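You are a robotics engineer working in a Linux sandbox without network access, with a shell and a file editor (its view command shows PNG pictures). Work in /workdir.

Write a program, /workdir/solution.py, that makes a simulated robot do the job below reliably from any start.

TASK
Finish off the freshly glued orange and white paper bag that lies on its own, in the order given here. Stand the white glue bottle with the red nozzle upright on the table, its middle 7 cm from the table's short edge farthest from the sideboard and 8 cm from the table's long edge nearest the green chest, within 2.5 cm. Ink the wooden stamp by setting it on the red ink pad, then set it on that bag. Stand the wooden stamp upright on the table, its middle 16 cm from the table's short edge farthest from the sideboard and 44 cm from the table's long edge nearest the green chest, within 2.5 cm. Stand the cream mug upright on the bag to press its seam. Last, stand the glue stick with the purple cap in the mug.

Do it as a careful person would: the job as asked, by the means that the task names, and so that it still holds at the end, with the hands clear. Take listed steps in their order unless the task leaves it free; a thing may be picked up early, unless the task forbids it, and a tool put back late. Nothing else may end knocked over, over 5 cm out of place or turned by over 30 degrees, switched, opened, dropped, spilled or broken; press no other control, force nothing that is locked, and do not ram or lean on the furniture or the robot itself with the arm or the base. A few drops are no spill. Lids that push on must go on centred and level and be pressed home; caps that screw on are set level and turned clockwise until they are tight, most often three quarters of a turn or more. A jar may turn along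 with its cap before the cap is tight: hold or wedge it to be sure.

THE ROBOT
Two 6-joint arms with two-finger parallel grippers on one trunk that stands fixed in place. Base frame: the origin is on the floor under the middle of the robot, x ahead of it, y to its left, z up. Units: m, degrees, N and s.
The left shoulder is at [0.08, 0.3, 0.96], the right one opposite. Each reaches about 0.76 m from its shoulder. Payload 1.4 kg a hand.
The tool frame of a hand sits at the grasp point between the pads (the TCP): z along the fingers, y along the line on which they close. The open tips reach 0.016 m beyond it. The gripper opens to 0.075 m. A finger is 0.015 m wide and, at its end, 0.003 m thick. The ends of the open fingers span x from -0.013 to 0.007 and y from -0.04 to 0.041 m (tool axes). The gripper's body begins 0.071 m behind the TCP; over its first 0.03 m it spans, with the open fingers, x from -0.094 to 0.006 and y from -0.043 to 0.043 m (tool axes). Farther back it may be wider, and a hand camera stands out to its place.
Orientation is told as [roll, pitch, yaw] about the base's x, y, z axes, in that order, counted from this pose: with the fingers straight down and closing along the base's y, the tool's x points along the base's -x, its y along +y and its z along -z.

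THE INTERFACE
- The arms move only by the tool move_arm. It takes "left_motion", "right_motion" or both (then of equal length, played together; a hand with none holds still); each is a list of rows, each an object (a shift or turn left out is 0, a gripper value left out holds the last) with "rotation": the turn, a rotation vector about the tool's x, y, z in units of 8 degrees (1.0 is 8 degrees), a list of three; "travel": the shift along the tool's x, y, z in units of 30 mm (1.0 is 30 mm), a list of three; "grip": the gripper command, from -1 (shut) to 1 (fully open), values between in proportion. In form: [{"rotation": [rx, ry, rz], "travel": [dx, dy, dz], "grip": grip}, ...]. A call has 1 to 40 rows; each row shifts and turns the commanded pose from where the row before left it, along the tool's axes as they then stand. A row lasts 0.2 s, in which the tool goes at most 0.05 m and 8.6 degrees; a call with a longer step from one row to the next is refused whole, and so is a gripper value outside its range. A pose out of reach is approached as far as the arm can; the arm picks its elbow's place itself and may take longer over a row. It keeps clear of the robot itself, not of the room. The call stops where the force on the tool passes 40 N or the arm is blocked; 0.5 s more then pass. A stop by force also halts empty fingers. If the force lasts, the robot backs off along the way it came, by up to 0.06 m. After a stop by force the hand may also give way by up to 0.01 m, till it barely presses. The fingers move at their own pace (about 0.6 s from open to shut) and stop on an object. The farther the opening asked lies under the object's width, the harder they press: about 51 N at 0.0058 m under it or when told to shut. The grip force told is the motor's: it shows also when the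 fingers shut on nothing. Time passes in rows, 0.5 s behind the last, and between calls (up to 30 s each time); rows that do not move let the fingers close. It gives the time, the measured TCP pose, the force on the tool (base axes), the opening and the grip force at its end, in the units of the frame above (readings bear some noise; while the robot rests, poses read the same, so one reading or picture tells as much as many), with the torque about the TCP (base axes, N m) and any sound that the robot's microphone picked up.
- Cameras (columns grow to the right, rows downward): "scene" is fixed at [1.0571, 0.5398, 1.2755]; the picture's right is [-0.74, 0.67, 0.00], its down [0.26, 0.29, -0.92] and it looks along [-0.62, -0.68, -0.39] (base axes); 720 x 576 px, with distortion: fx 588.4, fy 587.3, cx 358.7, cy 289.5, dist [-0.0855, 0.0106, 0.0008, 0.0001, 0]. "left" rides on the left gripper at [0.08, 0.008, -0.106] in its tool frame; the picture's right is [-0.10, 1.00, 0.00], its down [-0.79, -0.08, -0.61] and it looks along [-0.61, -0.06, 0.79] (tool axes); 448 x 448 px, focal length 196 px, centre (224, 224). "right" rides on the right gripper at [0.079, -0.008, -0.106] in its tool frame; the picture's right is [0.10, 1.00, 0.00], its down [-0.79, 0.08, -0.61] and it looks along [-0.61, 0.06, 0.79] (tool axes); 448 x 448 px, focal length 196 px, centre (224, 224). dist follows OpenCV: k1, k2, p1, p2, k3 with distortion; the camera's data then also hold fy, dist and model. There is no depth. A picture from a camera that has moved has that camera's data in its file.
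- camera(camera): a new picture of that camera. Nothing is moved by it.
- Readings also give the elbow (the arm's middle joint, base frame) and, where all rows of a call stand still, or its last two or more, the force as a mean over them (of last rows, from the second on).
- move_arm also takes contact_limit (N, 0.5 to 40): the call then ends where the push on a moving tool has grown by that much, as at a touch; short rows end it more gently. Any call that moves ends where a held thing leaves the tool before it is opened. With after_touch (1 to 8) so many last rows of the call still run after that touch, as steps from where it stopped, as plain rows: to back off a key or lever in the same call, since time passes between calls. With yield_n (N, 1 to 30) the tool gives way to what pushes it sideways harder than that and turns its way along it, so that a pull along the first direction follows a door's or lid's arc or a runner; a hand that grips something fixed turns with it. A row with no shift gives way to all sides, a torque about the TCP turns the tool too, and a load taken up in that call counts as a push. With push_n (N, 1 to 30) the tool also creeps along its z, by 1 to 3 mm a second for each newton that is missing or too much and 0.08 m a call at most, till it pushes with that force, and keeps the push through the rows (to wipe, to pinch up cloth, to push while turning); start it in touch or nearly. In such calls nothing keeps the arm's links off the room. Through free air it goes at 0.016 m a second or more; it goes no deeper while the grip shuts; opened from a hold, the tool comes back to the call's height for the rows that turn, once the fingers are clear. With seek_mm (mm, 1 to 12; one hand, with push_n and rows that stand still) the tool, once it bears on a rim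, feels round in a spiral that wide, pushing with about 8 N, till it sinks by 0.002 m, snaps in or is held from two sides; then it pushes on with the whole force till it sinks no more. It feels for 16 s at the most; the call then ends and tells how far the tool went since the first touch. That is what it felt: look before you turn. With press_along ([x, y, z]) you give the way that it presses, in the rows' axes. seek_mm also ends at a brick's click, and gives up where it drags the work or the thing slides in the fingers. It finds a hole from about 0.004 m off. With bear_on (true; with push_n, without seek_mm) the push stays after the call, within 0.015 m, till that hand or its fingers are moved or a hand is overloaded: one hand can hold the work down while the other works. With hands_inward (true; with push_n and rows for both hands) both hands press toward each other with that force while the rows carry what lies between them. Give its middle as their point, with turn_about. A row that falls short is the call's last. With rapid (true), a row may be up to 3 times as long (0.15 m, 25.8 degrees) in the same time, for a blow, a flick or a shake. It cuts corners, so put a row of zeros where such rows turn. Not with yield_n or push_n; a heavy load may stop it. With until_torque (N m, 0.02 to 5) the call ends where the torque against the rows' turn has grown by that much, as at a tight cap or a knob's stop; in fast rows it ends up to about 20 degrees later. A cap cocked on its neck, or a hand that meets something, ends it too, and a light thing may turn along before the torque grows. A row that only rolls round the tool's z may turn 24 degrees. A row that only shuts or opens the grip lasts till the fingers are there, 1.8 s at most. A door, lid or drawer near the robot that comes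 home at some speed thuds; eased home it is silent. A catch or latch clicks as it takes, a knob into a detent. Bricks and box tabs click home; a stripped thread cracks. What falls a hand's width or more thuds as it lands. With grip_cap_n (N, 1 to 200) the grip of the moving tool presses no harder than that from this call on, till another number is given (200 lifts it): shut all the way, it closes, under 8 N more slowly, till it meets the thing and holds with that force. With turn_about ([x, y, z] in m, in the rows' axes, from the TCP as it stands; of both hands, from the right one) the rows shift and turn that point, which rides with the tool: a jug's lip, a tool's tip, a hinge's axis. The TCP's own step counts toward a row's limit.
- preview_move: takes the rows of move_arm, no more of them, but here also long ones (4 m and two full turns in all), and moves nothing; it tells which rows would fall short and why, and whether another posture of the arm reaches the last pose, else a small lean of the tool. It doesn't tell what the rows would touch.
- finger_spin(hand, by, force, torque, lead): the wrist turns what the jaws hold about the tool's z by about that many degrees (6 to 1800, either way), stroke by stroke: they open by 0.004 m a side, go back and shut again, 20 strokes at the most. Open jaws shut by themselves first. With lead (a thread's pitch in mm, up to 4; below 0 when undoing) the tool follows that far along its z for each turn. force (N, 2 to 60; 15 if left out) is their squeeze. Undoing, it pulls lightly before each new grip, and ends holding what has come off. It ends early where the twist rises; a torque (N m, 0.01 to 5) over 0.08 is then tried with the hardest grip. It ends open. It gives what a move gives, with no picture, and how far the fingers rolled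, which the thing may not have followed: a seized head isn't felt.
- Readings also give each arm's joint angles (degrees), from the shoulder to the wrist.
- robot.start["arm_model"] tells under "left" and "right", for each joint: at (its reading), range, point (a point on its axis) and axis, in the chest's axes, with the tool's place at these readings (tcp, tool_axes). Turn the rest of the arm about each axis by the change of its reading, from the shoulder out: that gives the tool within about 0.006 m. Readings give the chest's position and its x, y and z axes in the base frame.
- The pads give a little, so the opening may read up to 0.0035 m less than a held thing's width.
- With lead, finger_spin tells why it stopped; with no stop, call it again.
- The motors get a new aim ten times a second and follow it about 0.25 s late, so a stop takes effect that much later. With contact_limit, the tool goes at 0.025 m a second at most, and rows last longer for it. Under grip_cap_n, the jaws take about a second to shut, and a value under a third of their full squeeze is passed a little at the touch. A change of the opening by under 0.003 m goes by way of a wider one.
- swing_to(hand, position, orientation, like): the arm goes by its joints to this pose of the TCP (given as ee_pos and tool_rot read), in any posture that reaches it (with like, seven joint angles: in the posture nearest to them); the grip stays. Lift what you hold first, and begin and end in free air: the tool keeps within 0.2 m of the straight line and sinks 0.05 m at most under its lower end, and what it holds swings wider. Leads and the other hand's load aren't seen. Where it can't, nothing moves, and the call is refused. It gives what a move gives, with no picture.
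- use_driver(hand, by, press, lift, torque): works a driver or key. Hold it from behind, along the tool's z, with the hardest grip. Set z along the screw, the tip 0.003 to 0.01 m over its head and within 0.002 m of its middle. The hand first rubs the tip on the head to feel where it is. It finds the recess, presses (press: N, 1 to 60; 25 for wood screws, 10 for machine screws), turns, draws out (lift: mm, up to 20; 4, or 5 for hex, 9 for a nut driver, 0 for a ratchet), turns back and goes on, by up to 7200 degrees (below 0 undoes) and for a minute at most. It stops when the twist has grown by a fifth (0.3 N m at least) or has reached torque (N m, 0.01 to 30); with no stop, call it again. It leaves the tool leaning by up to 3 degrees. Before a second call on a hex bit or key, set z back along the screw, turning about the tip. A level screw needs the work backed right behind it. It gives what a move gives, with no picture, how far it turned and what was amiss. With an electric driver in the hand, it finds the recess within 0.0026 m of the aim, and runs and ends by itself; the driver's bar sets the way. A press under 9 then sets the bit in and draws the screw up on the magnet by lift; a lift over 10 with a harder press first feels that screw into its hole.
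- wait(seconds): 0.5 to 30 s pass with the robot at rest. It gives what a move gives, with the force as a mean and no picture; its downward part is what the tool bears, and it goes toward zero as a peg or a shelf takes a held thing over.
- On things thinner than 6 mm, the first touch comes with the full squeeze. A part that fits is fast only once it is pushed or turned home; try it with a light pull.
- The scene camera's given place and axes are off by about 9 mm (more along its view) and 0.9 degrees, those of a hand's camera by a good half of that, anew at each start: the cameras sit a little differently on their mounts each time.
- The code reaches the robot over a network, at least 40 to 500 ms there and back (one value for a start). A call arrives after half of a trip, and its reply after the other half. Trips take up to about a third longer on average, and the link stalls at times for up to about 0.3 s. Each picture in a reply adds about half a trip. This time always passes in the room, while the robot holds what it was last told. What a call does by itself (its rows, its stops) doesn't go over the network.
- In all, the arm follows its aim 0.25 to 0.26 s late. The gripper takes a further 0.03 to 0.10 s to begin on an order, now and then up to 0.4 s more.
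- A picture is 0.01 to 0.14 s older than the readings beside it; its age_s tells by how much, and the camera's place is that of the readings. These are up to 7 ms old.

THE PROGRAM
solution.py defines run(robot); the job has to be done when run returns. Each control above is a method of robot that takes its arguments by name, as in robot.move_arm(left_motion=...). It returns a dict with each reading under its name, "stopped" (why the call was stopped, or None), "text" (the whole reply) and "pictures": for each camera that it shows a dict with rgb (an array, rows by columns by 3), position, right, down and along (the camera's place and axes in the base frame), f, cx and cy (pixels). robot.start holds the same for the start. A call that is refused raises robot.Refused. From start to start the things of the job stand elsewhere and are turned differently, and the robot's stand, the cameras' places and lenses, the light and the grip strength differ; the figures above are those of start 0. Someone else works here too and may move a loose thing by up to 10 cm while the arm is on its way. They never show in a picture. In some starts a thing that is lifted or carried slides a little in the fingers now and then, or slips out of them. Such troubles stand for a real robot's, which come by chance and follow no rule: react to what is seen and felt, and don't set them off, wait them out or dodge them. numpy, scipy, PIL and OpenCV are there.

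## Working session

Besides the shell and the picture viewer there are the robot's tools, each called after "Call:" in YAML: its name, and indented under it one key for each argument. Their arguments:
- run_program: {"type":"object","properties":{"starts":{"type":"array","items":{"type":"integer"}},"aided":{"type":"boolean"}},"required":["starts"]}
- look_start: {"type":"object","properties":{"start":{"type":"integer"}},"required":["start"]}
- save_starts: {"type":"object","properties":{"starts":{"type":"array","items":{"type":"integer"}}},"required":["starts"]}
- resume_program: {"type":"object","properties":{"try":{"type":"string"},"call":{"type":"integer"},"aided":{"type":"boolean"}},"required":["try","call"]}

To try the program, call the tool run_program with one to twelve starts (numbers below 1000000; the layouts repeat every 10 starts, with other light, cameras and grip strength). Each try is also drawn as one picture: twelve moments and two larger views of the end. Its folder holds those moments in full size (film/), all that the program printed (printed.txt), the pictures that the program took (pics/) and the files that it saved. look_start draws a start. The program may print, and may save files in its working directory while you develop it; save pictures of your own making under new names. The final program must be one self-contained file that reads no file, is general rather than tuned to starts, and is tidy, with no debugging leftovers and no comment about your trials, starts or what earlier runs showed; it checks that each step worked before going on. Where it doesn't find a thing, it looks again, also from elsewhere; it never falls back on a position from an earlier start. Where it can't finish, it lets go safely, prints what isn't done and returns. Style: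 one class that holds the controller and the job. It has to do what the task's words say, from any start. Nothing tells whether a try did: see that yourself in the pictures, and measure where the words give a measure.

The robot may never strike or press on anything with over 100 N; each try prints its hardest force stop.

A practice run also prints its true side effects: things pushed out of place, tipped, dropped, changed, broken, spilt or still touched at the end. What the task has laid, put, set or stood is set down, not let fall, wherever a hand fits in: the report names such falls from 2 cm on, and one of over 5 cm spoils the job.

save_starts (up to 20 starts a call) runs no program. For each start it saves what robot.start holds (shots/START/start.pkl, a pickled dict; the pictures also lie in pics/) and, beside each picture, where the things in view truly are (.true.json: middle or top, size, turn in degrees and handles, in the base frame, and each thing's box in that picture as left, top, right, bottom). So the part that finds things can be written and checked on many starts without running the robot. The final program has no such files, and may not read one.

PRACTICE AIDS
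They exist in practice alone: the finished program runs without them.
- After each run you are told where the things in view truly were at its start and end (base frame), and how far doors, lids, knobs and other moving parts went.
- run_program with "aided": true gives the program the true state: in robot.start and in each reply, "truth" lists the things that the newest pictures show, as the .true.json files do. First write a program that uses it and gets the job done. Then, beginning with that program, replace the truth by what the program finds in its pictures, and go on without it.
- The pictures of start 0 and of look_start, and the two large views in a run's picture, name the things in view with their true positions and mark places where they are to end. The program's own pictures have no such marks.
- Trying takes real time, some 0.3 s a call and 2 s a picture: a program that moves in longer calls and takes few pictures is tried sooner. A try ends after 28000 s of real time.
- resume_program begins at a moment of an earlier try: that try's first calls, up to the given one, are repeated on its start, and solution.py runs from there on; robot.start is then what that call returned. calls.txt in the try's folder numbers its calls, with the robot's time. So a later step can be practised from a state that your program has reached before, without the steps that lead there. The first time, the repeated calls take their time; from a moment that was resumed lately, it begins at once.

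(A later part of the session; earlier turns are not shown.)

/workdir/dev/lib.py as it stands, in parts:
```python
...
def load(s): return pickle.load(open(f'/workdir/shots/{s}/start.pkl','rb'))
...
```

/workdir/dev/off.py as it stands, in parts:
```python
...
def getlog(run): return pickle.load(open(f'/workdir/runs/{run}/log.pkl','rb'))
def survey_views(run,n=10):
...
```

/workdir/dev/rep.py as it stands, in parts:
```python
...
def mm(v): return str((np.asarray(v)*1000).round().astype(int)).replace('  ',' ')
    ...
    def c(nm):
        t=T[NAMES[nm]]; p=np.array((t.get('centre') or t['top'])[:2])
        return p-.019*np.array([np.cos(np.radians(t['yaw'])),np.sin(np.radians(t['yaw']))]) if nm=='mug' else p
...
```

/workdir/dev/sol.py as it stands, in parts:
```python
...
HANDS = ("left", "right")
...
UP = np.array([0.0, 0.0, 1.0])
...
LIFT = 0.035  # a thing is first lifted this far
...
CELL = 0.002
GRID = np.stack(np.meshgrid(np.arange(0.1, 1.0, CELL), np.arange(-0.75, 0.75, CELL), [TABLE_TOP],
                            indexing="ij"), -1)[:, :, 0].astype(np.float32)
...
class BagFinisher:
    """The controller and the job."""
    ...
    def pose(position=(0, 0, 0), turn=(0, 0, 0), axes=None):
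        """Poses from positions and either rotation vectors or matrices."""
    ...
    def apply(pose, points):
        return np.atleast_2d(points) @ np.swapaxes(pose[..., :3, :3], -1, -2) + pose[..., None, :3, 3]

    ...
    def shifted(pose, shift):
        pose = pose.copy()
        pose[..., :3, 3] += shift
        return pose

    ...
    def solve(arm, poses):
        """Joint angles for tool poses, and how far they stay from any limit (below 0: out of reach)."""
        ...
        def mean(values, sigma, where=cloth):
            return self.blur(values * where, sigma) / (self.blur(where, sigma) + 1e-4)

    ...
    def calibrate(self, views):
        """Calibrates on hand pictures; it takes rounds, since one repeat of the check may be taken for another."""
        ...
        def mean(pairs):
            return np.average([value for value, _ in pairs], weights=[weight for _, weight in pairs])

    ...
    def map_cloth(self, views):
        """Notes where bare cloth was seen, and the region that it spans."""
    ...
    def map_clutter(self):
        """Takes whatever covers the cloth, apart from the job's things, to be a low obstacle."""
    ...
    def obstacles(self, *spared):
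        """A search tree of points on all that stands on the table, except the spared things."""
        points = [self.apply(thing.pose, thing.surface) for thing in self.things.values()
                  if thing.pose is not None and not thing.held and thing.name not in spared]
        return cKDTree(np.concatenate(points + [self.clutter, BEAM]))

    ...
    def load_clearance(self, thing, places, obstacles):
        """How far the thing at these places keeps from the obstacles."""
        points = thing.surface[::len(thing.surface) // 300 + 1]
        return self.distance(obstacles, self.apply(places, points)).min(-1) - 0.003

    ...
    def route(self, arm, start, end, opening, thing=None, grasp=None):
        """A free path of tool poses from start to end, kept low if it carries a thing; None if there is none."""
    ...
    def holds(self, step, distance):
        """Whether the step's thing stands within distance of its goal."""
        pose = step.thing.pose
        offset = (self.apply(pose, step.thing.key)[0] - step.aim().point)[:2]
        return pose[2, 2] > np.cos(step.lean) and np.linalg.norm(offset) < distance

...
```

```bash
cd /workdir; cat dev/p4.py; cat dev/rep.py
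```

```text
    # ------------------------------------------------------------------ planning

    def line(self, start, end, step=0.012, turn=0.1):
        """Evenly spaced poses after start, up to end."""
        change = self.difference(end, start)
        count = int(max(np.linalg.norm(change[:3]) / step, np.linalg.norm(change[3:]) / turn)) + 1
        shares = np.arange(1, count + 1)[:, None] / count
        turns = self.pose(turn=shares * change[3:])[:, :3, :3]
        return self.pose(start[:3, 3] + shares * change[:3], axes=turns @ start[:3, :3])

    def swing(self, arm, start, end):
        """The poses after start, up to end, through which the tool goes if all joints turn evenly."""
        first, last = self.solve(arm, np.array([start, end]))[0]
        count = int(np.abs(last - first).max() / 0.05) + 2
        return np.concatenate([self.chain(arm, np.linspace(first, last, count + 1)[1:-1])[2], [end]])

    def obstacles(self, *spared):
        """A search tree of points on all that stands on the table, except the spared things."""
        points = [self.apply(thing.pose, thing.surface) for thing in self.things.values()
                  if thing.pose is not None and not thing.held and thing.name not in spared]
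        return cKDTree(np.concatenate(points + [self.clutter, BEAM]))

    @staticmethod
    def distance(tree, points):
        return np.minimum(tree.query(points, distance_upper_bound=0.09)[0], 0.09)

    def clearance(self, arm, poses, opening, obstacles, thing=None, places=None, give=0):
        """How far hand and forearm keep from the table, the beam, the obstacles and the thing at its places."""
        centres, radii = self.arm_spheres(arm, poses, opening)
        beam = np.linalg.norm(centres - np.clip(centres, *BEAM), axis=-1)
        gaps = np.minimum(np.minimum(centres[..., 2] - TABLE_TOP, beam), self.distance(obstacles, centres))
        if thing:
            gaps = np.minimum(gaps, self.distance(thing.tree, self.apply(np.linalg.inv(places), centres)) + give)
        return (gaps - radii).min(-1)

    def risk(self, arm, poses, clearance, least_slack=0.035):
        """The cost of tool poses that come near an obstacle or the arm's limits; infinite if they touch."""
        slack = self.solve(arm, poses)[1]
        cost = 2.5 * np.exp(-np.maximum(clearance, 0) / 0.005) + 2 * np.exp(-np.maximum(slack, 0) / 0.1)
        return np.where((clearance > 0) & (slack > least_slack), cost, np.inf)

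    def access(self, arm, poses, opening, obstacles, thing, places, give=0):
        """For tool poses at a thing: the cost of getting the open hand in or out, and the shift that frees it."""
        cost, shifts = np.full(len(poses), np.inf), np.zeros((len(poses), 3))
        places = np.broadcast_to(places, poses.shape)

        def risk(chosen, shift):
            dip = DIP * np.linalg.norm(poses[chosen, :2, 3] - arm.base[:2], axis=1, keepdims=True)
            tools = self.shifted(poses[chosen], shift - np.minimum(dip, shift * UP))
            return self.risk(arm, tools, self.clearance(arm, tools, opening, obstacles, thing, places[chosen], give))

        chosen = np.flatnonzero(self.solve(arm, poses)[1] > 0.035)
        if not len(chosen):
            return cost, shifts
        inmost = risk(chosen, 0)
        chosen, inmost = chosen[np.isfinite(inmost)], inmost[np.isfinite(inmost)]
        for upward in (0.3, 0, 1, 9):
            if not len(chosen):
                break
            way = upward * UP - poses[chosen, :3, 2]
            way *= STANDOFF / np.linalg.norm(way, axis=1, keepdims=True)
            worst = np.max([inmost] + [risk(chosen, share * way) for share in (0.15, 0.35, 0.6, 1)], 0)
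            total = (inmost + worst) / 2
            better = total < cost[chosen] - 0.05
            cost[chosen[better]], shifts[chosen[better]] = total[better], way[better]
            chosen, inmost = chosen[cost[chosen] > inmost + 0.1], inmost[cost[chosen] > inmost + 0.1]
        return cost, shifts

    def grasps(self, thing, hold):
        """Tool poses in the thing's frame that pinch it at this hold with level jaws, and their costs."""
        up = thing.pose[2, :3]
        first = np.arctan2(up[1], up[0]) if hold.step < np.pi / 2 and up[2] < 0.9 else hold.first
        azimuth, lean, back = (grid.ravel() for grid in np.meshgrid(
            first + np.arange(0, 2 * np.pi - 0.01, hold.step), np.radians(hold.leans), hold.backs))
        jaws = np.c_[-np.sin(azimuth), np.cos(azimuth), 0 * azimuth]
        fingers = np.sin(lean)[:, None] * np.cross(jaws, UP) - np.cos(lean)[:, None] * UP
        points = hold.height * UP + hold.radius * jaws - back[:, None] * fingers
        grasps = np.concatenate([self.pose(points, axes=np.stack([np.cross(side, fingers), side, fingers], -1))
                                 for side in (jaws, -jaws)[:1 + (hold.radius > 0)]])
        grasps = grasps @ self.pose((-PAD_MIDDLE, 0, 0))
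        costs = np.resize(hold.cost + 40 * back + 0.8 * np.minimum(lean ** 2, 1), len(grasps))
        usable = (np.abs(grasps[:, :3, 1] @ up) < 0.22) & (grasps[:, :3, 2] @ up < -0.3)
        return grasps[usable], costs[usable]

    def picks(self, thing):
        """The ways to pick the thing up where it is, cheapest first."""
        obstacles, found = self.obstacles(thing.name), []
        for hold in thing.holds:
            grasps, costs = self.grasps(thing, hold)
            tools = thing.pose @ grasps
            for failed in self.failed_grasps:
                costs = costs + 0.5 * np.exp(-(((tools - failed) / (0.3, 0.3, 0.3, 0.02)) ** 2).sum((1, 2)))
            for arm in self.arms.values():
                access, shifts = self.access(arm, tools, hold.opening, obstacles, thing, thing.pose)
                found += [Record(thing=thing, arm=arm, hold=hold, grasp=grasps[i], tool=tools[i], shift=shifts[i],
                                 cost=costs[i] + access[i], aside=None) for i in np.flatnonzero(np.isfinite(access))]
        return sorted(found, key=lambda pick: pick.cost)

    def load_clearance(self, thing, places, obstacles):
        """How far the thing at these places keeps from the obstacles."""
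        points = thing.surface[::len(thing.surface) // 300 + 1]
        return self.distance(obstacles, self.apply(places, points)).min(-1) - 0.003

    def placings(self, thing, arm, hold, grasp, start, goal):
        """The ways to set the thing down with this grasp, cheapest first; it is picked up at start."""
        tools, opening = goal.poses @ grasp, hold.width + goal.release
        hand = self.hand_spheres(opening)
        gap = (self.distance(thing.tree, self.apply(grasp, hand[:, :3])) - hand[:, 3]).min()
        give = max(0.003 - gap, 0) * thing.held  # what is already in the hand does not collide with it
        costs, shifts = self.access(arm, tools, opening, goal.obstacles, thing, goal.poses, give)
        joints = self.solve(arm, tools)[0] - self.solve(arm, start @ grasp)[0]
        costs += goal.costs + 0.08 * np.linalg.norm(joints, axis=1) + 0.5 * (1 + tools[:, 2, 2])
        return [Record(pose=goal.poses[i], shift=shifts[i], cost=costs[i], release=goal.release)
                for i in np.argsort(costs) if np.isfinite(costs[i])]

    def route(self, arm, start, end, opening, thing=None, grasp=None):
        """A free path of tool poses from start to end, kept low if it carries a thing; None if there is none."""
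        obstacles, best = self.obstacles(*[thing.name] if thing else []), (np.inf, None)
        across = np.cross(UP, end[:3, 3] - start[:3, 3])
        across /= np.linalg.norm(across) + 1e-9
        for rise, aside in itertools.product((0, 0.03, 0.07, 0.12), (0, 0.05, -0.05, 0.11, -0.11)):
            detour = 8 * rise + 3 * abs(aside)
            for by_joints in (False, True):
                if detour + 0.2 * by_joints >= best[0]:
                    continue
                stops = [start, self.shifted(start, rise * UP), self.shifted(end, rise * UP), end]
                across_path = self.swing(arm, *stops[1:3]) if by_joints else self.line(*stops[1:3])
                bulge = np.sin(np.linspace(0, np.pi, len(across_path) + 1)[1:, None]) * aside * across
                path = np.concatenate([self.line(*stops[:2]), self.shifted(across_path, bulge), self.line(*stops[2:])])
                angles = self.solve(arm, np.concatenate([[start], path]))[0]
                if np.abs(np.diff(angles, axis=0)).max() > 0.35:
                    continue
                gaps = self.clearance(arm, path, opening, obstacles)
                if thing:
                    places = path @ np.linalg.inv(grasp)
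                    lowest = self.apply(places, thing.surface[::7])[..., 2].min(-1)
                    gaps = np.min([gaps, self.load_clearance(thing, places, obstacles), lowest - TABLE_TOP], 0)
                ends = np.minimum(*(np.linalg.norm(path[:, :3, 3] - pose[:3, 3], axis=1) for pose in (start, end)))
                risks = self.risk(arm, path, gaps * np.interp(ends, (0.02, 0.06), (0.6, 0.3)), -0.01)
                cost = detour + 0.2 * by_joints + risks[ends > 0.005].max(initial=0)
                if cost < best[0]:
                    best = cost, path
        return best[1]

    def carry_route(self, thing, arm, grasp, start, end, goal):
        """The path from the tool pose start to the pose over the thing's place end."""
        return self.route(arm, start, self.shifted(end @ grasp, goal.hover * UP), thing.holds[0].width, thing, grasp)

    def plan(self, thing, goal):
        """The cheapest pick that lets the same hand set the thing on the goal, or None."""
        options = []
        for pick in self.picks(thing) if len(goal.poses) else []:
            if len(options) >= 5 and pick.cost + 0.4 > sorted(option[0] for option in options)[0]:
                break
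            options += [(pick.cost + placing.cost, pick, placing)
                        for placing in self.placings(thing, pick.arm, pick.hold, pick.grasp, thing.pose, goal)[:2]]
        for cost, pick, placing in sorted(options, key=lambda option: option[0])[:40]:
            lifted = self.shifted(pick.tool, LIFT * UP)
            if self.carry_route(thing, pick.arm, pick.grasp, lifted, placing.pose, goal) is not None:
                pick.cost, pick.placing = cost, placing
                return pick
        return None

    def make_goal(self, thing, point, turns=None, costs=0, support=None, rest=0, looks=(0.02,), release=0.03):
        """Poses that rest the thing with its middle over point, in each of the turns about the vertical.

        looks are the heights at which the thing is held for a look, release is how far the jaws open at the end.
        There are no poses while the support is missing.
        """
        turns = np.radians(np.arange(0, 360, 15)) if turns is None else turns
        poses = self.pose(turn=turns[:, None] * UP) @ thing.rests[rest]
        if rest:
            poses = self.shifted(poses, -self.apply(poses, thing.middle)[:, 0] * (1, 1, 0))
        poses = self.shifted(poses, point)
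        inward = self.apply(np.linalg.inv(self.table) @ poses, thing.parts[0].corners)[..., :2].min((1, 2))
        room = np.minimum(self.load_clearance(thing, poses, self.obstacles(thing.name, support)), inward - 0.012)
        usable = (room > 0.001) & (support is None or not self.things[support].missing)
        return Record(poses=poses[usable], costs=(costs + 2 * np.exp(-np.abs(room) / 0.008))[usable], point=point,
                      support=support, looks=looks, hover=max(LIFT, *looks), release=release,
                      obstacles=self.obstacles(thing.name))

    def free_spots(self, thing):
        """Points of bare cloth with room for the thing, the roomiest and handiest first."""
        spots = GRID[::5, ::5].astype(float)
        on_table = self.apply(np.linalg.inv(self.table), spots)[..., :2]
        room = cv2.distanceTransform(np.uint8(self.cloth), cv2.DIST_L2, 5)[::5, ::5] * CELL
        room = np.min([room, self.distance(self.obstacles(thing.name), spots + 0.02 * UP), on_table.min(-1) - 0.01], 0)
        for name, place in (("glue bottle", BOTTLE_PLACE), ("stamp", STAMP_PLACE)):
            if name != thing.name:
                room = np.minimum(room, np.linalg.norm(on_table - place, axis=-1) - 0.06)
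        reach = np.min([np.linalg.norm(spots[..., :2] - arm.base[:2], axis=-1) for arm in self.arms.values()], 0)
        away = np.linalg.norm(spots - self.things["bag"].pose[:3, 3], axis=-1)
        room[away > 0.36] = 0  # farther from the work stand tall things
        merit = np.minimum(room, 0.05) - 0.15 * np.abs(reach - 0.4) - 0.05 * away
        chosen = []
        for spot in spots[room > 0.025][np.argsort(-merit[room > 0.025])]:
            if len(chosen) < 7 and all(np.linalg.norm(spot - other) > 0.05 for other in chosen):
                chosen.append(spot)
        return chosen

    def suppose(self, thing, pose, planner):
        """What the planner gives if the thing is at pose, or is not there at all."""
        actual, thing.pose = thing.pose, pose
        result, thing.pose = planner(), actual
        return result

    def plan_aside(self, thing, onward):
        """A pick that takes the thing to bare cloth, so that the onward planner then finds a way; or None."""
        if not self.picks(thing):
            return None
        lying = int(np.argmax([abs(rest[2, :3] @ thing.pose[2, :3]) for rest in thing.rests]))
        for rest, spot in itertools.product(sorted({0, lying}), self.free_spots(thing)):
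            for turns in np.radians(np.arange(0, 360, 15)).reshape(6 if rest else 1, -1):
                aim = partial(self.make_goal, thing, spot, turns, rest=rest)
                pick = self.plan(thing, aim())
                if pick and self.suppose(thing, pick.placing.pose, onward):
                    pick.aside = aim
                    return pick
        return None

    def plan_next(self, thing, aim):
        """The next pick on the way to the goal: straight there, by way of bare cloth, or of what is in the way."""
        def direct():
            return self.plan(thing, aim())

        def anyhow():
            return direct() or self.plan_aside(thing, direct)

        pick = anyhow()
        others = [other for other in self.things.values() if other is not thing and not (other.flat or other.placed)]
        for other in sorted(others, key=lambda other: np.linalg.norm(other.pose[:3, 3] - thing.pose[:3, 3])):
            if not pick and self.suppose(other, None, anyhow):
                pick = self.plan_aside(other, anyhow)
        return pick

    def viewpoint(self, arm, target, eye):
        """A reachable tool pose, high over the table, whose camera sees target from near eye; and its cost."""
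        eyes = eye + 0.03 * self.random.normal(size=(1500, 3))
        sight = (target - eyes) / np.linalg.norm(target - eyes, axis=1, keepdims=True)
        right = np.cross(sight, self.random.normal(size=eyes.shape))
        right /= np.linalg.norm(right, axis=1, keepdims=True)
        cameras = self.pose(eyes, axes=np.stack([right, np.cross(sight, right), sight], -1))
        tools = cameras @ self.pose(turn=(-0.33, 0, 0)) @ np.linalg.inv(arm.mount)
        angles, slack = self.solve(arm, tools)
        cost = 12 * np.linalg.norm(eyes - eye, axis=1) + 0.25 * np.abs(angles[:, 5]) + 0.5 * (1 + tools[:, 2, 2])
        cost[(slack < 0.15) | (tools[:, 2, 3] < TABLE_TOP + 0.17)] = np.inf
        return tools[cost.argmin()], cost.min()
from off import *
import os,glob
def mm(v): return str((np.asarray(v)*1000).round().astype(int)).replace('  ',' ')
CORNER={0:(.29,-.31,0),1:(.459,-.049,45),2:(.24,-.26,0),3:(.24,-.36,0),4:(.29,-.36,0),5:(.24,-.26,0),6:(.24,-.31,0),7:(.24,-.31,0),9:(.24,-.31,0),8:(.19,-.31,0)}
MID={'glue bottle':(0,0,.0495),'stamp':(0,0,.039),'mug':(.019,0,.0475),'glue stick':(0,0,.0485),'bag':(0,0,0),'ink pad':(0,0,0)}
def last_truth(log,n):
    T={}
    for e in log[:n]:
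        if e['call'] in('camera','start') and isinstance(e.get('truth'),list): T.update({t['name']:t for t in e['truth'] if t['name']!='ink pad' or 'top' in t})
    return T
def err(log,n,th):
    t=last_truth(log,n['n']).get(NAMES[th]); P=n['poses'][th]
    if not t or P is None: return ''
    return f" | err{mm(BagFinisher.apply(P,np.array(MID[th]))[0]-(t.get('centre') or t['top']))} tilt {np.degrees(np.arccos(min(P[2,2],1))):.0f}/{t.get('tilt')} foot{t.get('foot_top_z',[0])[0]}"
def off_goal(log,n,run,text):
    T=last_truth(log,n); C=CORNER[int(run.split('start')[1].split('_')[0])%10]; TT=BagFinisher.pose((C[0],C[1],.75),UP*np.radians(C[2]))
    def c(nm):
        t=T[NAMES[nm]]; p=np.array((t.get('centre') or t['top'])[:2])
        return p-.019*np.array([np.cos(np.radians(t['yaw'])),np.sin(np.radians(t['yaw']))]) if nm=='mug' else p
    try:
        th,g={'stand the glue b':('glue bottle',BOTTLE_PLACE),'ink the stamp':('stamp','ink pad'),'stamp the bag':('stamp','bag'),'stand the stamp ':('stamp',STAMP_PLACE),'stand the mug on':('mug','bag'),'stand the glue s':('glue stick','mug')}[text[:16]]
        g=c(g) if isinstance(g,str) else BagFinisher.apply(TT,np.array([*g,0]))[0,:2]
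        return f"{mm(c(th)-g)}t{T[NAMES[th]]['tilt']}"
    except KeyError: return '?'
def report(run,verbose=1,lo=0,hi=10**6):
    log=getlog(run); notes=log[0].get('notes',[]); ev=[]
    for i,e in enumerate(log):
        if e['call']=='move_arm':
            h='left' if 'left_motion' in e['args'] else 'right'; rows=e['args'][h+'_motion']
            if e['stopped']: ev.append((i+1,0,f"STOP {h} {e['stopped'][:75]} F{e[h+'_force']}"))
            elif 'grip' in rows[0] and verbose>1: ev.append((i+1,0,f"grip {h[0]} w{e[h+'_grip_width']*1000:.1f} f{e[h+'_finger_force']} F{e[h+'_force']}"))
            if e['text'].strip() and not e['stopped']: ev.append((i+1,0,'TEXT '+e['text'][:150]))
    T={}
    for i,e in enumerate(log):
        if e['call']=='camera' and isinstance(e.get('truth'),list):
            held={n['thing'] for n in notes if n['name'] in('check_load','set_down','carry') and n['n0']-12<=i<=n['n']+12}
            for t in e['truth']:
                p=np.array(t.get('centre') or t.get('top') or [0,0,0]); k=t['name']
                if sum(x['name']==k for x in e['truth'])>1 or 'centre' not in t and k!='ink pad' or k in('glue cap','glue nozzle','drink sachet','printed sheet','plain sheet','pressed-flat bag blank','pressed-flat waffle bag'): continue
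                if k in T and np.linalg.norm(p-T[k])>.008 and k not in [NAMES[x] for x in held if x]: ev.append((i+1,0,f'TRUE MOVE {k} {mm(p-T[k])} tilt {t.get("tilt")}'))
                T[k]=p
    fits=[]; before=None
    for n in notes:
        nm,r=n['name'],n['r']; s=None; Q=lambda k=9:str([round(float(q or 0),2) for t,q in fits][:k]).replace(' ','').replace('0.','.')
        if nm=='fit': fits.append((n['thing'],r[1])); continue
        if nm=='fault': s='FAULT '+r
        elif nm=='plan_next':
            if not r: s='PLAN NONE'
            else:
                z=(n['poses'][r['thing']]@r['grasp'])[:3,2]; z2=(r['place']@r['grasp'])[:3,2]
                if verbose or r['aside']: s=f"PLAN {r['thing']} {r['hand']} c{r['cost']:.1f} lean{np.degrees(np.arccos(-z[2])):.0f}>{np.degrees(np.arccos(-z2[2])):.0f}{' ASIDE' if r['aside'] else ''} t{n['time']:.0f}"
        elif nm in('pick_up','set_down','travel','line_up','still_fits') and not r: s=f'{nm} FALSE'
        elif nm=='put_aside': s='put_aside'
        elif nm=='carry' and r is None: s='carry NONE'
        elif nm=='find' and (n['n']>22): s=f"find {n['thing']} looks{n['n']-n['n0']}"+err(log,n,n['thing'])
        elif nm=='search' and n['n']>22 and (verbose>1 or n['poses'][n['thing']] is None or r[0] is not None and r[1]>.55 and np.linalg.norm((r[0]-n['poses'][n['thing']])[:3,3])>.012): s=f"  search {n['thing']} {r[1]:.2f} was {Q(1)} d{mm((r[0]-n['poses'][n['thing']])[:3,3]) if r[0] is not None and n['poses'][n['thing']] is not None else ''}"
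        elif nm=='track' and n['thing'] in n.get('missing',()) and r: s=f"MISSING {n['thing']} {Q(1)}"
        elif nm=='track' and verbose>2: s=f"  track {n['thing']} {Q(1)}"+err(log,n,n['thing'])
        elif nm=='check_load' and verbose:
            h=[h for h in HANDS if n['grasps'][h] is not None]
            if not h: s='load LOST'
            else:
                h=h[0]; G=n['grasps'][h]
                s=f"load q{max(q or 0 for t,q in fits):.2f} G{mm(G[:3,3])} lean{np.degrees(np.arccos(-G[2,2])):.0f} roll{np.degrees(np.arcsin(G[2,1])):.0f} w{[e for e in log[:n['n']] if e['call']=='move_arm'][-1][h+'_grip_width']*1000:.1f}"+err(log,n,n['thing'])
        elif nm=='move_to' and (verbose>1 or not r[0]): s=f"move {r[0]} x{n['n']-n['n0']} {mm(r[1][:3])} {np.degrees(r[1][3:])}"
        elif nm=='take_view' and verbose>1 and r['cam']!='scene' and n['n']>25 and not r['matched']: s='unmatched'
        elif nm=='attempt': s=f"== {r[0][-24:]} {r[1]} off{off_goal(log,n['n'],run,r[0])}"+(err(log,n,n['thing']) if verbose else '')
        elif nm=='revise':
            if before and any(a and not b for a,b in zip(before,r)): s=f'REVISED {r}'
            before=r
        if nm in('track','check_load','find','review','take_view'): fits=[]
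        if s: ev.append((n['n'],1,s))
    short=[]
    for i,_,s in sorted(ev,key=lambda e:e[:2]):
        if lo<=i<=hi:
            if not verbose and s.startswith('==') and ' True ' in s: short.append(s.split('off')[-1]); continue
            if short: print('  ok',*short); short=[]
            print(i-1,s)
    if short: print('  ok',*short)
    print('  ',open(f'/workdir/runs/{run}/printed.txt').read()[-900:].strip() if os.path.exists(f'/workdir/runs/{run}/printed.txt') else 'running')
def pics(run,idx,out='/workdir/dev/a.png',cols=4,k=1):
    log=getlog(run); notes=log[0]['notes']; B=BagFinisher(Record(start=log[0])); ims=[]
    for i in idx:
        n=[n for n in notes if n['name']=='take_view' and n['n']==i+1][0]; cam=n['r']['cam']
        later=[m for m in notes if m['n']>=i+1 and m['name'] in('check_load','track','review','find')]; m=[x for x in later if x['n']==later[0]['n']][-1] if later else n
        v=B.make_view(cam,log[i]['pictures'][cam]); v.pose=n['r']['pose']; v.rgb=np.uint8(255*(v.rgb/255.)**.75)
        im=draw(B,v,[(B.things[t],p) for t,p in m['poses'].items()],k if cam!='scene' else k*1.3)
        if cam=='scene':
            h=max(HANDS,key=lambda h:-m['tools'][h][2,3]); c=B.project(v,m['tools'][h][:3,3][None])[0][0]*k*1.3; S=int(448*k)
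            x,y=int(np.clip(c[0]-S/2,0,im.shape[1]-S)),int(np.clip(c[1]-S/2,0,im.shape[0]-S)); im=im[y:y+S,x:x+S].copy()
        cv2.putText(im,str(i),(4,18),0,.6,(0,255,255),2); ims.append(im)
    mont(ims,out,cols)
def cams(run): return [(i,e['args']['camera'][0]) for i,e in enumerate(getlog(run)) if e['call']=='camera']
if __name__=='__main__':
    a=sys.argv
    if a[1]=='pics':
        idx=[i for i,c in cams(a[2]) if int(a[3])<=i<=int(a[4]) and (len(a)<6 or (c=='s')==(a[5]=='s'))][:12]; pics(a[2],idx,k=.85)
    elif a[1]=='all':
        for d in sorted(glob.glob(f'/workdir/runs/{a[2]}_*/log.pkl')): print('#####',d.split('/')[-2]); report(d.split('/')[-2],0)
    else: report(a[1],*[int(x) for x in a[2:]])
```

View /workdir/runs/012_start308/film.png

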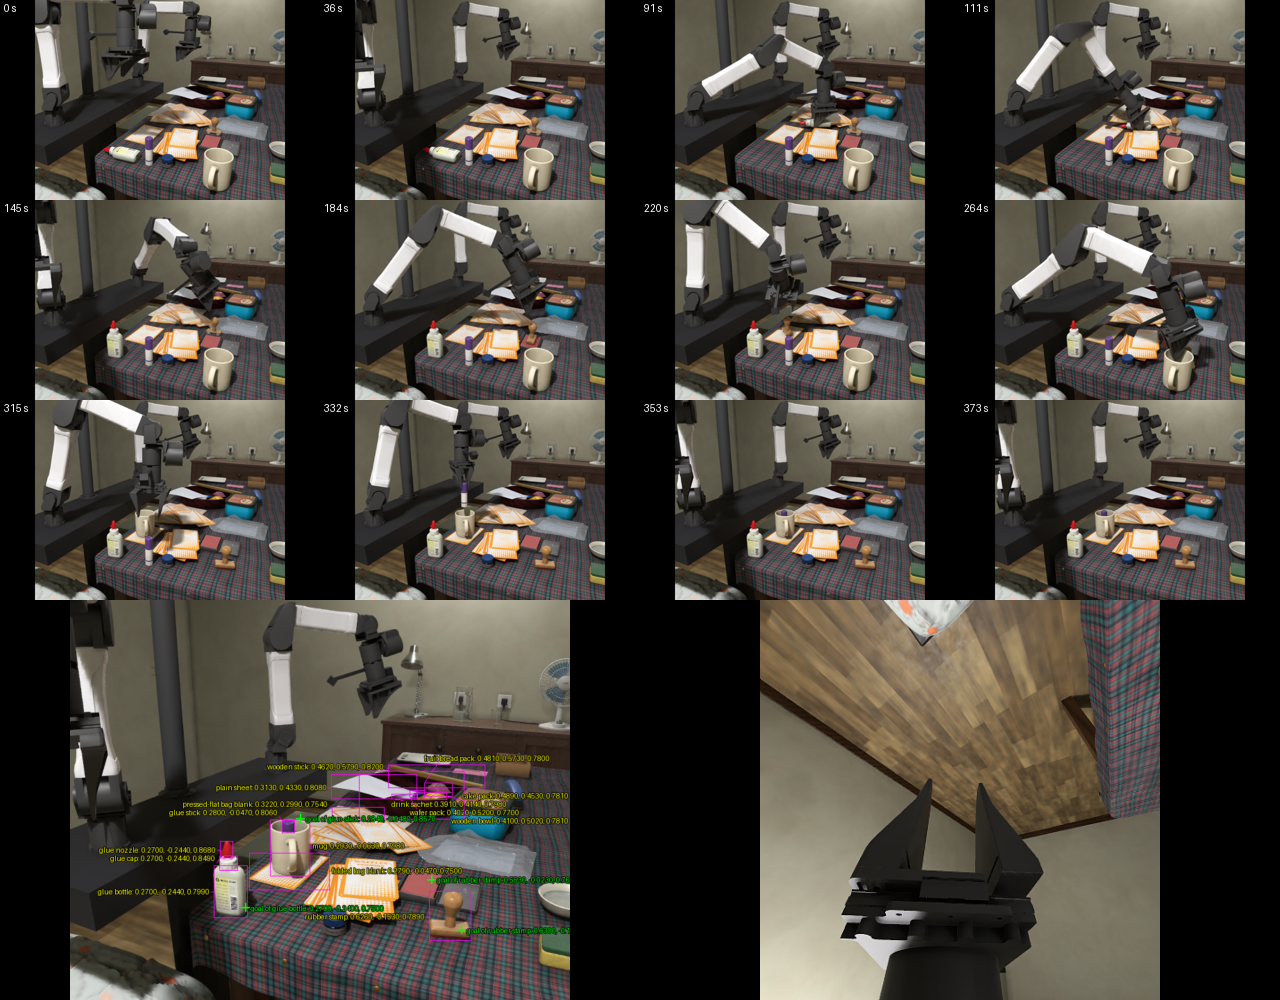

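```bash
cd /workdir; export OMP_NUM_THREADS=1 OPENBLAS_NUM_THREADS=1; timeout 500 python dev/rep.py 012_start308 1 20 90; timeout 100 python dev/rep.py 012_start300 1 125 165
```

```text
20 PLAN glue bottle right c7.4 lean4>5 ASIDE t8
34 load q0.79 G[ 0 8 68] lean86 roll-0 w52.5 | err[-4 3 0] tilt 90/89 foot0.783
39 load q0.80 G[-1 8 68] lean85 roll0 w52.5 | err[-9 3 2] tilt 89/89 foot0.761
45 TRUE MOVE top bag of the finished pile [ 7 -9 0] tilt None
46 == glue bottle at its place False off[127 301]t90 | err[-10  4  3] tilt 90/90 foot0.747
46 PLAN glue bottle right c2.3 lean40>50 t1
59 load q0.77 G[ 0 6 54] lean49 roll0 w52.1 | err[-8 4 -1] tilt 89/89 foot0.775
63 load q0.81 G[ 1 5 55] lean50 roll-1 w52.1 | err[-1 4 -2] tilt 2/0 foot0.767
71 == glue bottle at its place True off[ 0 -4]t0 | err[-3 2 1] tilt 0/0 foot0.75
71 PLAN stamp left c1.0 lean40>40 t1
75 TRUE MOVE second bag of the finished pile [ 8 -7 0] tilt None
85 load q0.86 G[ 0 -1 57] lean41 roll0 w30.0 | err[-9 7 -2] tilt 1/1 foot0.784
   calls 222 real 1000
126 == d the stamp at its place True off[-2 0]t0 | err[-5 -7 0] tilt 0/0 foot0.75
126 PLAN mug right c4.0 lean48>48 t3
139 load q0.81 G[ -5 -36 80] lean49 roll2 w9.0 | err[-4 -8 2] tilt 3/2 foot0.776
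143 load q0.88 G[ -5 -36 79] lean49 roll2 w9.0 | err[-4 -2 2] tilt 0/1 foot0.765
150 == stand the mug on the bag True off[7 7]t0 | err[-3 -3 1] tilt 0/0 foot0.75
150 PLAN glue stick right c2.0 lean16>16 t10
153 TRUE MOVE jar lid [-15 -1  0] tilt 0
153 TRUE MOVE balm jar [-15 -1  0] tilt 0
163 load q0.76 G[-3 2 81] lean16 roll0 w23.8 | err[-8 -6 2] tilt 1/1 foot0.782
   calls 181 real 735
```

```bash
cd /workdir/dev; export OMP_NUM_THREADS=1 OPENBLAS_NUM_THREADS=1; cat > x1.py <<'EOF'
from rep import *
run=sys.argv[1]; log=getlog(run)
last=None
for i,e in enumerate(log):
    if e['call']=='camera' and isinstance(e.get('truth'),list):
        for t in e['truth']:
            if t['name'] in('balm jar','jar lid'):
                s=(t['name'],t.get('centre'),t.get('size'),t.get('foot_top_z'))
                if t['name']=='jar lid' and (s!=last or i>120): print(i,e['args'],s); last=s
for i in range(int(sys.argv[2]),int(sys.argv[3])):
    e=log[i]
    if e['call']=='move_arm':
        h='left' if 'left_motion' in e['args'] else 'right'
        print(i,h,len(e['args'][h+'_motion']),e[h+'_ee_pos'],e[h+'_tool_rot'],e[h+'_force'])
EOF
timeout 100 python x1.py 012_start300 136 153
```

```text
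12 {'camera': 'right'} ('jar lid', [0.553, -0.219, 0.775], [0.038, 0.038, 0.012], [0.769, 0.782])
125 {'camera': 'right'} ('jar lid', [0.553, -0.219, 0.775], [0.038, 0.038, 0.012], [0.769, 0.782])
126 {'camera': 'scene'} ('jar lid', [0.553, -0.219, 0.775], [0.038, 0.038, 0.012], [0.769, 0.782])
129 {'camera': 'right'} ('jar lid', [0.553, -0.219, 0.775], [0.038, 0.038, 0.012], [0.769, 0.782])
130 {'camera': 'scene'} ('jar lid', [0.553, -0.219, 0.775], [0.038, 0.038, 0.012], [0.769, 0.782])
132 {'camera': 'right'} ('jar lid', [0.553, -0.219, 0.775], [0.038, 0.038, 0.012], [0.769, 0.782])
134 {'camera': 'right'} ('jar lid', [0.553, -0.219, 0.775], [0.038, 0.038, 0.012], [0.769, 0.782])
135 {'camera': 'scene'} ('jar lid', [0.553, -0.219, 0.775], [0.038, 0.038, 0.012], [0.769, 0.782])
138 {'camera': 'right'} ('jar lid', [0.553, -0.219, 0.775], [0.038, 0.038, 0.012], [0.769, 0.782])
139 {'camera': 'scene'} ('jar lid', [0.553, -0.219, 0.775], [0.038, 0.038, 0.012], [0.769, 0.782])
153 {'camera': 'right'} ('jar lid', [0.538, -0.22, 0.775], [0.038, 0.038, 0.012], [0.769, 0.782])
154 {'camera': 'scene'} ('jar lid', [0.538, -0.22, 0.775], [0.038, 0.038, 0.012], [0.769, 0.782])
156 {'camera': 'right'} ('jar lid', [0.538, -0.22, 0.775], [0.038, 0.038, 0.012], [0.769, 0.782])
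158 {'camera': 'right'} ('jar lid', [0.538, -0.22, 0.775], [0.038, 0.038, 0.012], [0.769, 0.782])
159 {'camera': 'scene'} ('jar lid', [0.538, -0.22, 0.775], [0.038, 0.038, 0.012], [0.769, 0.782])
162 {'camera': 'right'} ('jar lid', [0.538, -0.22, 0.775], [0.038, 0.038, 0.012], [0.769, 0.782])
163 {'camera': 'scene'} ('jar lid', [0.538, -0.22, 0.775], [0.038, 0.038, 0.012], [0.769, 0.782])
136 right 2 [0.7376, -0.3125, 0.8415] [1.1, -52.3, -7.0] [4.0, 0.9, 1.6]
137 right 3 [0.7305, -0.3146, 0.872] [-0.2, -49.7, -6.2] [-17.0, 0.7, -2.6]
140 right 21 [0.4163, -0.0544, 0.8649] [-0.5, -50.1, 74.2] [-0.2, -0.5, -3.7]
141 right 2 [0.4151, -0.0489, 0.854] [2.2, -50.7, 73.2] [-7.1, -4.6, -1.6]
144 right 3 [0.4173, -0.0468, 0.8386] [2.7, -51.0, 72.6] [-0.8, -1.1, 0.5]
145 right 3 [0.4194, -0.0463, 0.8381] [2.0, -52.2, 73.3] [-1.2, -0.8, 3.9]
146 right 2 [0.421, -0.0452, 0.8385] [2.1, -53.5, 73.5] [0.8, -0.6, 5.6]
147 right 2 [0.4198, -0.0454, 0.8392] [2.7, -53.4, 73.1] [0.4, 0.1, -0.2]
148 right 6 [0.4132, -0.0813, 0.9166] [2.5, -53.3, 73.3] [-0.6, 0.3, -2.9]
151 right 2 [0.4143, -0.0814, 0.9191] [2.0, -53.6, 73.7] [2.7, 0.2, -1.6]
152 right 13 [0.5114, -0.2763, 0.9266] [1.0, -18.6, 6.2] [2.5, 0.7, 2.5]
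```

```bash
cd /workdir/dev; export OMP_NUM_THREADS=1 OPENBLAS_NUM_THREADS=1; cat off.py | head -80; cat > x2.py <<'EOF'
from rep import *
run=sys.argv[1]; i=int(sys.argv[2]); log=getlog(run); notes=log[0]['notes']
n=[n for n in notes if n['name']=='check_load' and n['n']<=i][-1]
h=[h for h in HANDS if n['grasps'][h] is not None][0]
T=n['tools'][h].copy(); G=n['grasps'][h]
print('start',(T@np.linalg.inv(G))[:3,3])
for r in log[i]['args'][h+'_motion']:
    T=T@BagFinisher.pose(np.array(r['travel'])*.03,np.radians(r['rotation'])*8)
    P=T@np.linalg.inv(G); print(P[:3,3].round(3), np.linalg.norm(P[:2,3]-(0.553,-0.219)).round(3))
EOF
timeout 100 python x2.py 012_start300 140
```

```text
import sys,time; sys.path.insert(0,'/workdir/dev')
from lib import load,truth,table,pickle,np,cv2,json
from mont import mont
from sol import *
np.set_printoptions(precision=1,suppress=True,linewidth=200)
def draw(B,view,items,k=1.5):
    im=cv2.resize(view.rgb[...,::-1],None,fx=k,fy=k,interpolation=cv2.INTER_CUBIC)
    for thing,pose in items:
        if pose is None: continue
        for _,px,_,_ in B.outline(view,thing,pose,np.ones_like(view.free)):
            for p in px: cv2.circle(im,np.int32((p*k-.5)*4).tolist(),3,(0,255,0),-1,shift=2)
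    return im
def from_log(run,idx):
    log=pickle.load(open(f'/workdir/runs/{run}/log.pkl','rb'))
    B=BagFinisher(Record(start=log[0])); B.scenes=[B.make_view('scene',log[0]['pictures']['scene'])]
    V=[B.make_view(h,log[0]['pictures'][h]) for h in HANDS]
    for i in idx:
        B.reading=log[i]; V.append(B.make_view(log[i]['tag'],log[i]['pictures'][log[i]['tag']]))
    return B,V,log
NAMES={'glue bottle':'glue bottle','stamp':'rubber stamp','mug':'mug','glue stick':'glue stick','ink pad':'ink pad','bag':'folded bag blank'}
def true_pose(T,name):
    t=T[NAMES[name]]; P=BagFinisher.pose; yaw=np.radians(t.get('yaw',0))
    if name=='bag':
        c=np.array(t['corners']); d=max(c[0]-c[3],c[0]-c[1],key=np.linalg.norm); return P(np.r_[c.mean(0)[:2],.752],UP*np.arctan2(d[1],d[0]))
    if name=='ink pad': return P(t['top'],UP*yaw)
    if name=='glue bottle': return P(t['centre'],UP*yaw)@P(turn=(np.radians(t['tilt']),0,0))@P((0,0,-.0495))
    return P(np.r_[t['centre'][:2],t['foot_top_z'][0]],UP*yaw)@P((-.019*(name=='mug'),0,0))
def getlog(run): return pickle.load(open(f'/workdir/runs/{run}/log.pkl','rb'))
def survey_views(run,n=10):
    log=getlog(run); st=log[0]
    B=BagFinisher(Record(start=st)); B.scenes=[B.make_view('scene',st['pictures']['scene'])]
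    V=[B.make_view(h,st['pictures'][h]) for h in HANDS]
    for e in log[1:]:
        if e['call']!='camera': B.reading.update({k:v for k,v in e.items() if k!='pictures'}); continue
        c=e['args']['camera']; v=B.make_view(c,e['pictures'][c])
        if c=='scene': B.scenes.append(v); break
        V.append(v)
    return B,V,log
def layout_truth(s):
    T={}
    for k in (s%10,s%10+10):
        for c in ('left','right','scene'):
            for t in json.load(open(f'/workdir/shots/{k}/pics/000_{c}.true.json'))['things']:
                if t['name']!='ink pad' or 'top' in t: T[t['name']]=t
    return T
RUNS=[0,1,2,3,4,5,8,9,11,16]
def gold_views(run):
    log=pickle.load(open(f'/workdir/dev/gold/{run}.log','rb')); st=log[0]
    B=BagFinisher(Record(start=st)); B.scenes=[B.make_view('scene',st['pictures']['scene'])]
    V=[B.make_view(h,st['pictures'][h]) for h in HANDS]
    for e in log[1:]:
        if e['call']!='camera': B.reading.update({k:v for k,v in e.items() if k!='pictures'}); continue
        c=e['args']['camera']; v=B.make_view(c,e['pictures'][c])
        if c=='scene': B.scenes.append(v); break
        V.append(v)
    return B,V,pickle.load(open(f'/workdir/dev/gold/{run}.pkl','rb'))
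import glob as _g,os as _o
GOLD=sorted(_o.path.basename(p)[:-4] for p in _g.glob('/workdir/dev/gold/*.pkl'))
def gold_state(run):
    B,V,G=gold_views(run); B.gains=G['gains']; B.error=G['error'].copy()
    for h in HANDS: B.arms[h].mount=G['mounts'][h]
    for v in B.scenes: v.change=B.error[:6].copy(); B.place_view(v)
    for v,p in zip(V,G['pairs']):
        B.expect(v)
        if p is not None: v.pairs=p; B.matched.append(v)
    B.update_reference(); B.adjust(); return B,V,G
start [ 0.7 -0.3  0.8]
[ 0.7 -0.3  0.8] 0.162
[ 0.7 -0.3  0.8] 0.14
[ 0.7 -0.2  0.8] 0.116
[ 0.6 -0.2  0.8] 0.093
[ 0.6 -0.2  0.8] 0.077
[ 0.6 -0.2  0.8] 0.063
[ 0.6 -0.2  0.8] 0.052
[ 0.6 -0.2  0.8] 0.049
[ 0.6 -0.2  0.8] 0.054
[ 0.5 -0.2  0.8] 0.065
[ 0.5 -0.1  0.8] 0.081
[ 0.5 -0.1  0.8] 0.098
[ 0.5 -0.1  0.8] 0.117
[ 0.5 -0.1  0.8] 0.136
[ 0.5 -0.1  0.8] 0.156
[ 0.4 -0.1  0.8] 0.175
[ 0.4 -0.1  0.8] 0.194
[ 0.4 -0.1  0.8] 0.214
[ 0.4 -0.1  0.8] 0.233
[ 0.4 -0.   0.8] 0.252
[ 0.4 -0.   0.8] 0.258
```

```bash
cd /workdir/dev; export OMP_NUM_THREADS=1 OPENBLAS_NUM_THREADS=1; sed -i 's/print(P\[:3,3\].round(3)/print(mm(P[:3,3])/; s/print(.start.,(T@np.linalg.inv(G))\[:3,3\])/print("start",mm((T@np.linalg.inv(G))[:3,3]))/' x2.py; timeout 100 python x2.py 012_start300 140; python - <<'EOF'
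import sys; sys.path.insert(0,'/workdir/dev')
from rep import *
# heights of everything on the table near the work, layout 0
seen={}
for run in ['012_start300','012_start308']:
    log=getlog(run)
    for e in log:
        if isinstance(e.get('truth'),list):
            for t in e['truth']:
                if 'foot_top_z' in t and run=='012_start300':
                    seen.setdefault((t['name'],tuple(np.round(t.get('centre',[0,0,0])[:2],1))),(t.get('centre'),t.get('size'),t['foot_top_z']))
for k,v in seen.items():
    if k[0] not in ('mug','glue stick','rubber stamp','glue bottle','glue cap','glue nozzle'): print(k[0],v)
EOF
```

```text
start [ 721 -287 782]
[ 707 -271 783] 0.162
[ 688 -255 786] 0.14
[ 668 -239 788] 0.116
[ 646 -224 791] 0.093
[ 630 -213 793] 0.077
[ 613 -201 795] 0.063
[ 596 -190 796] 0.052
[ 579 -178 798] 0.049
[ 562 -166 800] 0.054
[ 545 -154 801] 0.065
[ 528 -142 802] 0.081
[ 511 -130 804] 0.098
[ 494 -118 805] 0.117
[ 477 -106 806] 0.136
[460 -94 807] 0.156
[443 -82 807] 0.175
[427 -71 808] 0.194
[410 -60 808] 0.214
[393 -50 809] 0.233
[376 -40 809] 0.252
[370 -37 809] 0.258
drink sachet ([0.491, 0.414, 0.798], [0.062, 0.085, 0.008], [0.793, 0.802])
wooden bowl ([0.51, 0.502, 0.781], [0.32, 0.32, 0.061], [0.75, 0.811])
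jar lid ([0.553, -0.219, 0.775], [0.038, 0.038, 0.012], [0.769, 0.782])
balm jar ([0.553, -0.219, 0.764], [0.037, 0.037, 0.028], [0.75, 0.778])
ink pad ([0.689, -0.023, 0.758], [0.11, 0.144, 0.016], [0.75, 0.766])
jar lid ([0.538, -0.22, 0.775], [0.038, 0.038, 0.012], [0.769, 0.782])
balm jar ([0.538, -0.22, 0.764], [0.037, 0.037, 0.028], [0.75, 0.778])
wooden stick ([0.562, 0.579, 0.82], [0.34, 0.019, 0.017], [0.811, 0.828])
```

```bash
cd /workdir/dev; export OMP_NUM_THREADS=1 OPENBLAS_NUM_THREADS=1; cat >> off.py <<'EOF'
def planning_state(run):
    """a controller with the run's own surveyed things, table and clutter (cached)"""
    f=f'/tmp/plan_{run}.pkl'
    B,V,log=survey_views(run); notes=log[0]['notes']; s=[n for n in notes if n['name']=='survey'][0]
    for k,p in s['poses'].items(): B.things[k].pose=p.copy(); B.things[k].missing=False
    B.table=s['table']
    if not _o.path.exists(f):
        for t in B.things.values(): t.pose=None
        B.calibrate(V); B.map_cloth(V+[B.scenes[-1]]); pickle.dump((B.cloth,B.on_cloth,B.error),open(f,'wb'))
        for k,p in s['poses'].items(): B.things[k].pose=p.copy()
    B.cloth,B.on_cloth,B.error=pickle.load(open(f,'rb')); B.map_clutter()
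    return B,log,notes
EOF
cat > x3.py <<'EOF'
from rep import *
run=sys.argv[1]; i=int(sys.argv[2]); B,log,notes=planning_state(run)
n=[n for n in notes if n['name']=='check_load' and n['n']<=i][-1]; c=[n for n in notes if n['name']=='carry' and n['n']>i][0]
h=[h for h in HANDS if n['grasps'][h] is not None][0]; arm=B.arms[h]; th=B.things[n['thing']]
for k,p in n['poses'].items(): B.things[k].pose=p.copy()
th.held=True; G=n['grasps'][h]; start=n['tools'][h]; end=B.shifted(c['r']@G,LIFT*UP)
print('near jar',mm(B.clutter[np.linalg.norm(B.clutter[:,:2]-(.548,-.225),axis=1)<.04][:,:2].mean(0)),(np.linalg.norm(B.clutter[:,:2]-(.548,-.225),axis=1)<.04).sum())
path=B.route(arm,start,end,th.holds[0].width,th,G); P=path@np.linalg.inv(G); ob=B.obstacles(th.name)
for p,t,g,s in zip(P,path,B.load_clearance(th,P,ob),B.solve(arm,path)[1]): print(mm(p[:3,3]),mm([g,s]))
im=np.uint8(B.cloth*80)[...,None].repeat(3,-1)
for p in B.clutter: cv2.circle(im,np.int32((p-GRID[0,0])[1::-1]/CELL).tolist(),1,(0,0,255),-1)
for p in P: cv2.circle(im,np.int32((p[:3,3]-GRID[0,0])[1::-1]/CELL).tolist(),1,(0,255,0),-1)
cv2.imwrite('a.png',cv2.resize(im[50:400,150:650],None,fx=2,fy=2))
EOF
timeout 300 python x3.py 012_start300 140
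```

```text
near jar [ 562 -206] 74
[ 721 -287 782] [61 18]
[ 712 -279 783] [53 63]
[ 703 -272 783] [ 49 100]
[ 694 -264 784] [ 46 133]
[ 684 -256 785] [ 42 163]
[ 674 -249 786] [ 42 191]
[ 664 -241 787] [ 30 217]
[ 654 -234 787] [ 20 242]
[ 643 -226 788] [ 16 265]
[ 632 -219 789] [ 13 288]
[ 622 -211 789] [ 12 310]
[ 611 -204 790] [ 12 330]
[ 600 -196 790] [ 11 350]
[ 588 -189 791] [ 11 369]
[ 577 -181 791] [ 10 387]
[ 566 -174 792] [ 10 404]
[ 555 -166 792] [ 11 421]
[ 544 -158 792] [ 11 437]
[ 533 -150 792] [ 11 452]
[ 522 -143 792] [ 11 466]
[ 510 -135 792] [ 11 480]
[ 499 -127 792] [ 11 494]
[ 489 -119 792] [ 11 507]
[ 478 -111 792] [ 11 519]
[ 467 -104 791] [ 11 531]
[456 -96 791] [ 11 543]
[445 -88 791] [ 11 554]
[434 -81 790] [ 14 566]
[423 -74 789] [ 17 576]
[412 -67 789] [ 25 587]
[401 -60 788] [ 29 598]
[390 -54 787] [ 33 609]
[379 -48 786] [ 32 620]
[379 -48 786] [ 32 620]
```

```bash
cd /workdir/dev; export OMP_NUM_THREADS=1 OPENBLAS_NUM_THREADS=1; mkdir -p old6; cp p?.py old6/; cat > x4.py <<'EOF'
# for every logged carry: the route chosen, its least load clearance and its height
from rep import *
for run in sys.argv[1:]:
    B,log,notes=planning_state(run); out=[]
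    for c in notes:
        if c['name']!='carry' or c['r'] is None: continue
        n=[n for n in notes if n['name']=='check_load' and n['n']<=c['n0']][-1]
        h=[h for h in HANDS if n['grasps'][h] is not None][0]; arm=B.arms[h]; th=B.things[n['thing']]
        for k,p in n['poses'].items(): B.things[k].pose=p.copy(); B.things[k].held=False
        th.held=True; G=n['grasps'][h]; start=n['tools'][h]; end=B.shifted(c['r']@G,(.112 if th.name=='glue stick' and c['r'][2,3]>.756 else LIFT)*UP)
        path=B.route(arm,start,end,th.holds[0].width,th,G)
        if path is None: out.append(th.name[-6:]+' None'); continue
        P=path@np.linalg.inv(G); ob=B.obstacles(th.name); low=B.apply(P,th.surface[::7])[...,2].min(-1)-.75
        ends=np.minimum(*(np.linalg.norm(path[:,:3,3]-p[:3,3],axis=1) for p in (start,end)))
        g=B.load_clearance(th,P,ob)[ends>.04]
        out.append(f"{th.name[-6:]} gap{g.min(initial=.099)*1000:.0f} top{low.max()*1000:.0f}")
    print(run,' | '.join(out),flush=True)
EOF
R="012_start203 012_start204 012_start300 012_start301"; S="012_start302 012_start305 012_start308 012_start309"; (timeout 500 python x4.py $R > /tmp/a.txt &) ; timeout 500 python x4.py $S > /tmp/b.txt; sleep 15; cat /tmp/a.txt /tmp/b.txt
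```

```text
012_start203 bottle gap99 top35 | stamp gap25 top52 | stamp gap44 top76 | stamp gap40 top69 | mug gap40 top71 |  stick gap37 top154
012_start204 bottle gap99 top35 | stamp gap25 top52 | stamp gap44 top78 | stamp gap40 top69 | mug gap15 top48 |  stick gap29 top154
012_start300 bottle gap99 top65 | stamp gap29 top52 | stamp gap44 top77 | stamp gap39 top69 | mug gap10 top39 |  stick gap36 top153
012_start301 bottle gap99 top35 | stamp gap40 top83 | stamp gap45 top82 | stamp gap39 top69 | mug gap19 top52 |  stick gap29 top130
012_start302 bottle gap99 top40 | stamp gap38 top82 | stamp gap42 top71 | stamp gap42 top71 | mug gap9 top67 |  stick gap11 top125
012_start305 bottle gap99 top35 | stamp gap20 top54 | stamp gap43 top74 | stamp gap39 top69 | mug gap39 top67 |  stick gap37 top154
012_start308 bottle gap21 top65 | bottle gap53 top105 | stamp gap27 top52 | stamp gap44 top77 | stamp gap38 top69 | mug gap28 top66 |  stick gap31 top154
012_start309 bottle gap99 top35 | stamp gap19 top51 | stamp gap43 top77 | stamp gap38 top69 | mug gap7 top36 |  stick gap38 top152
```

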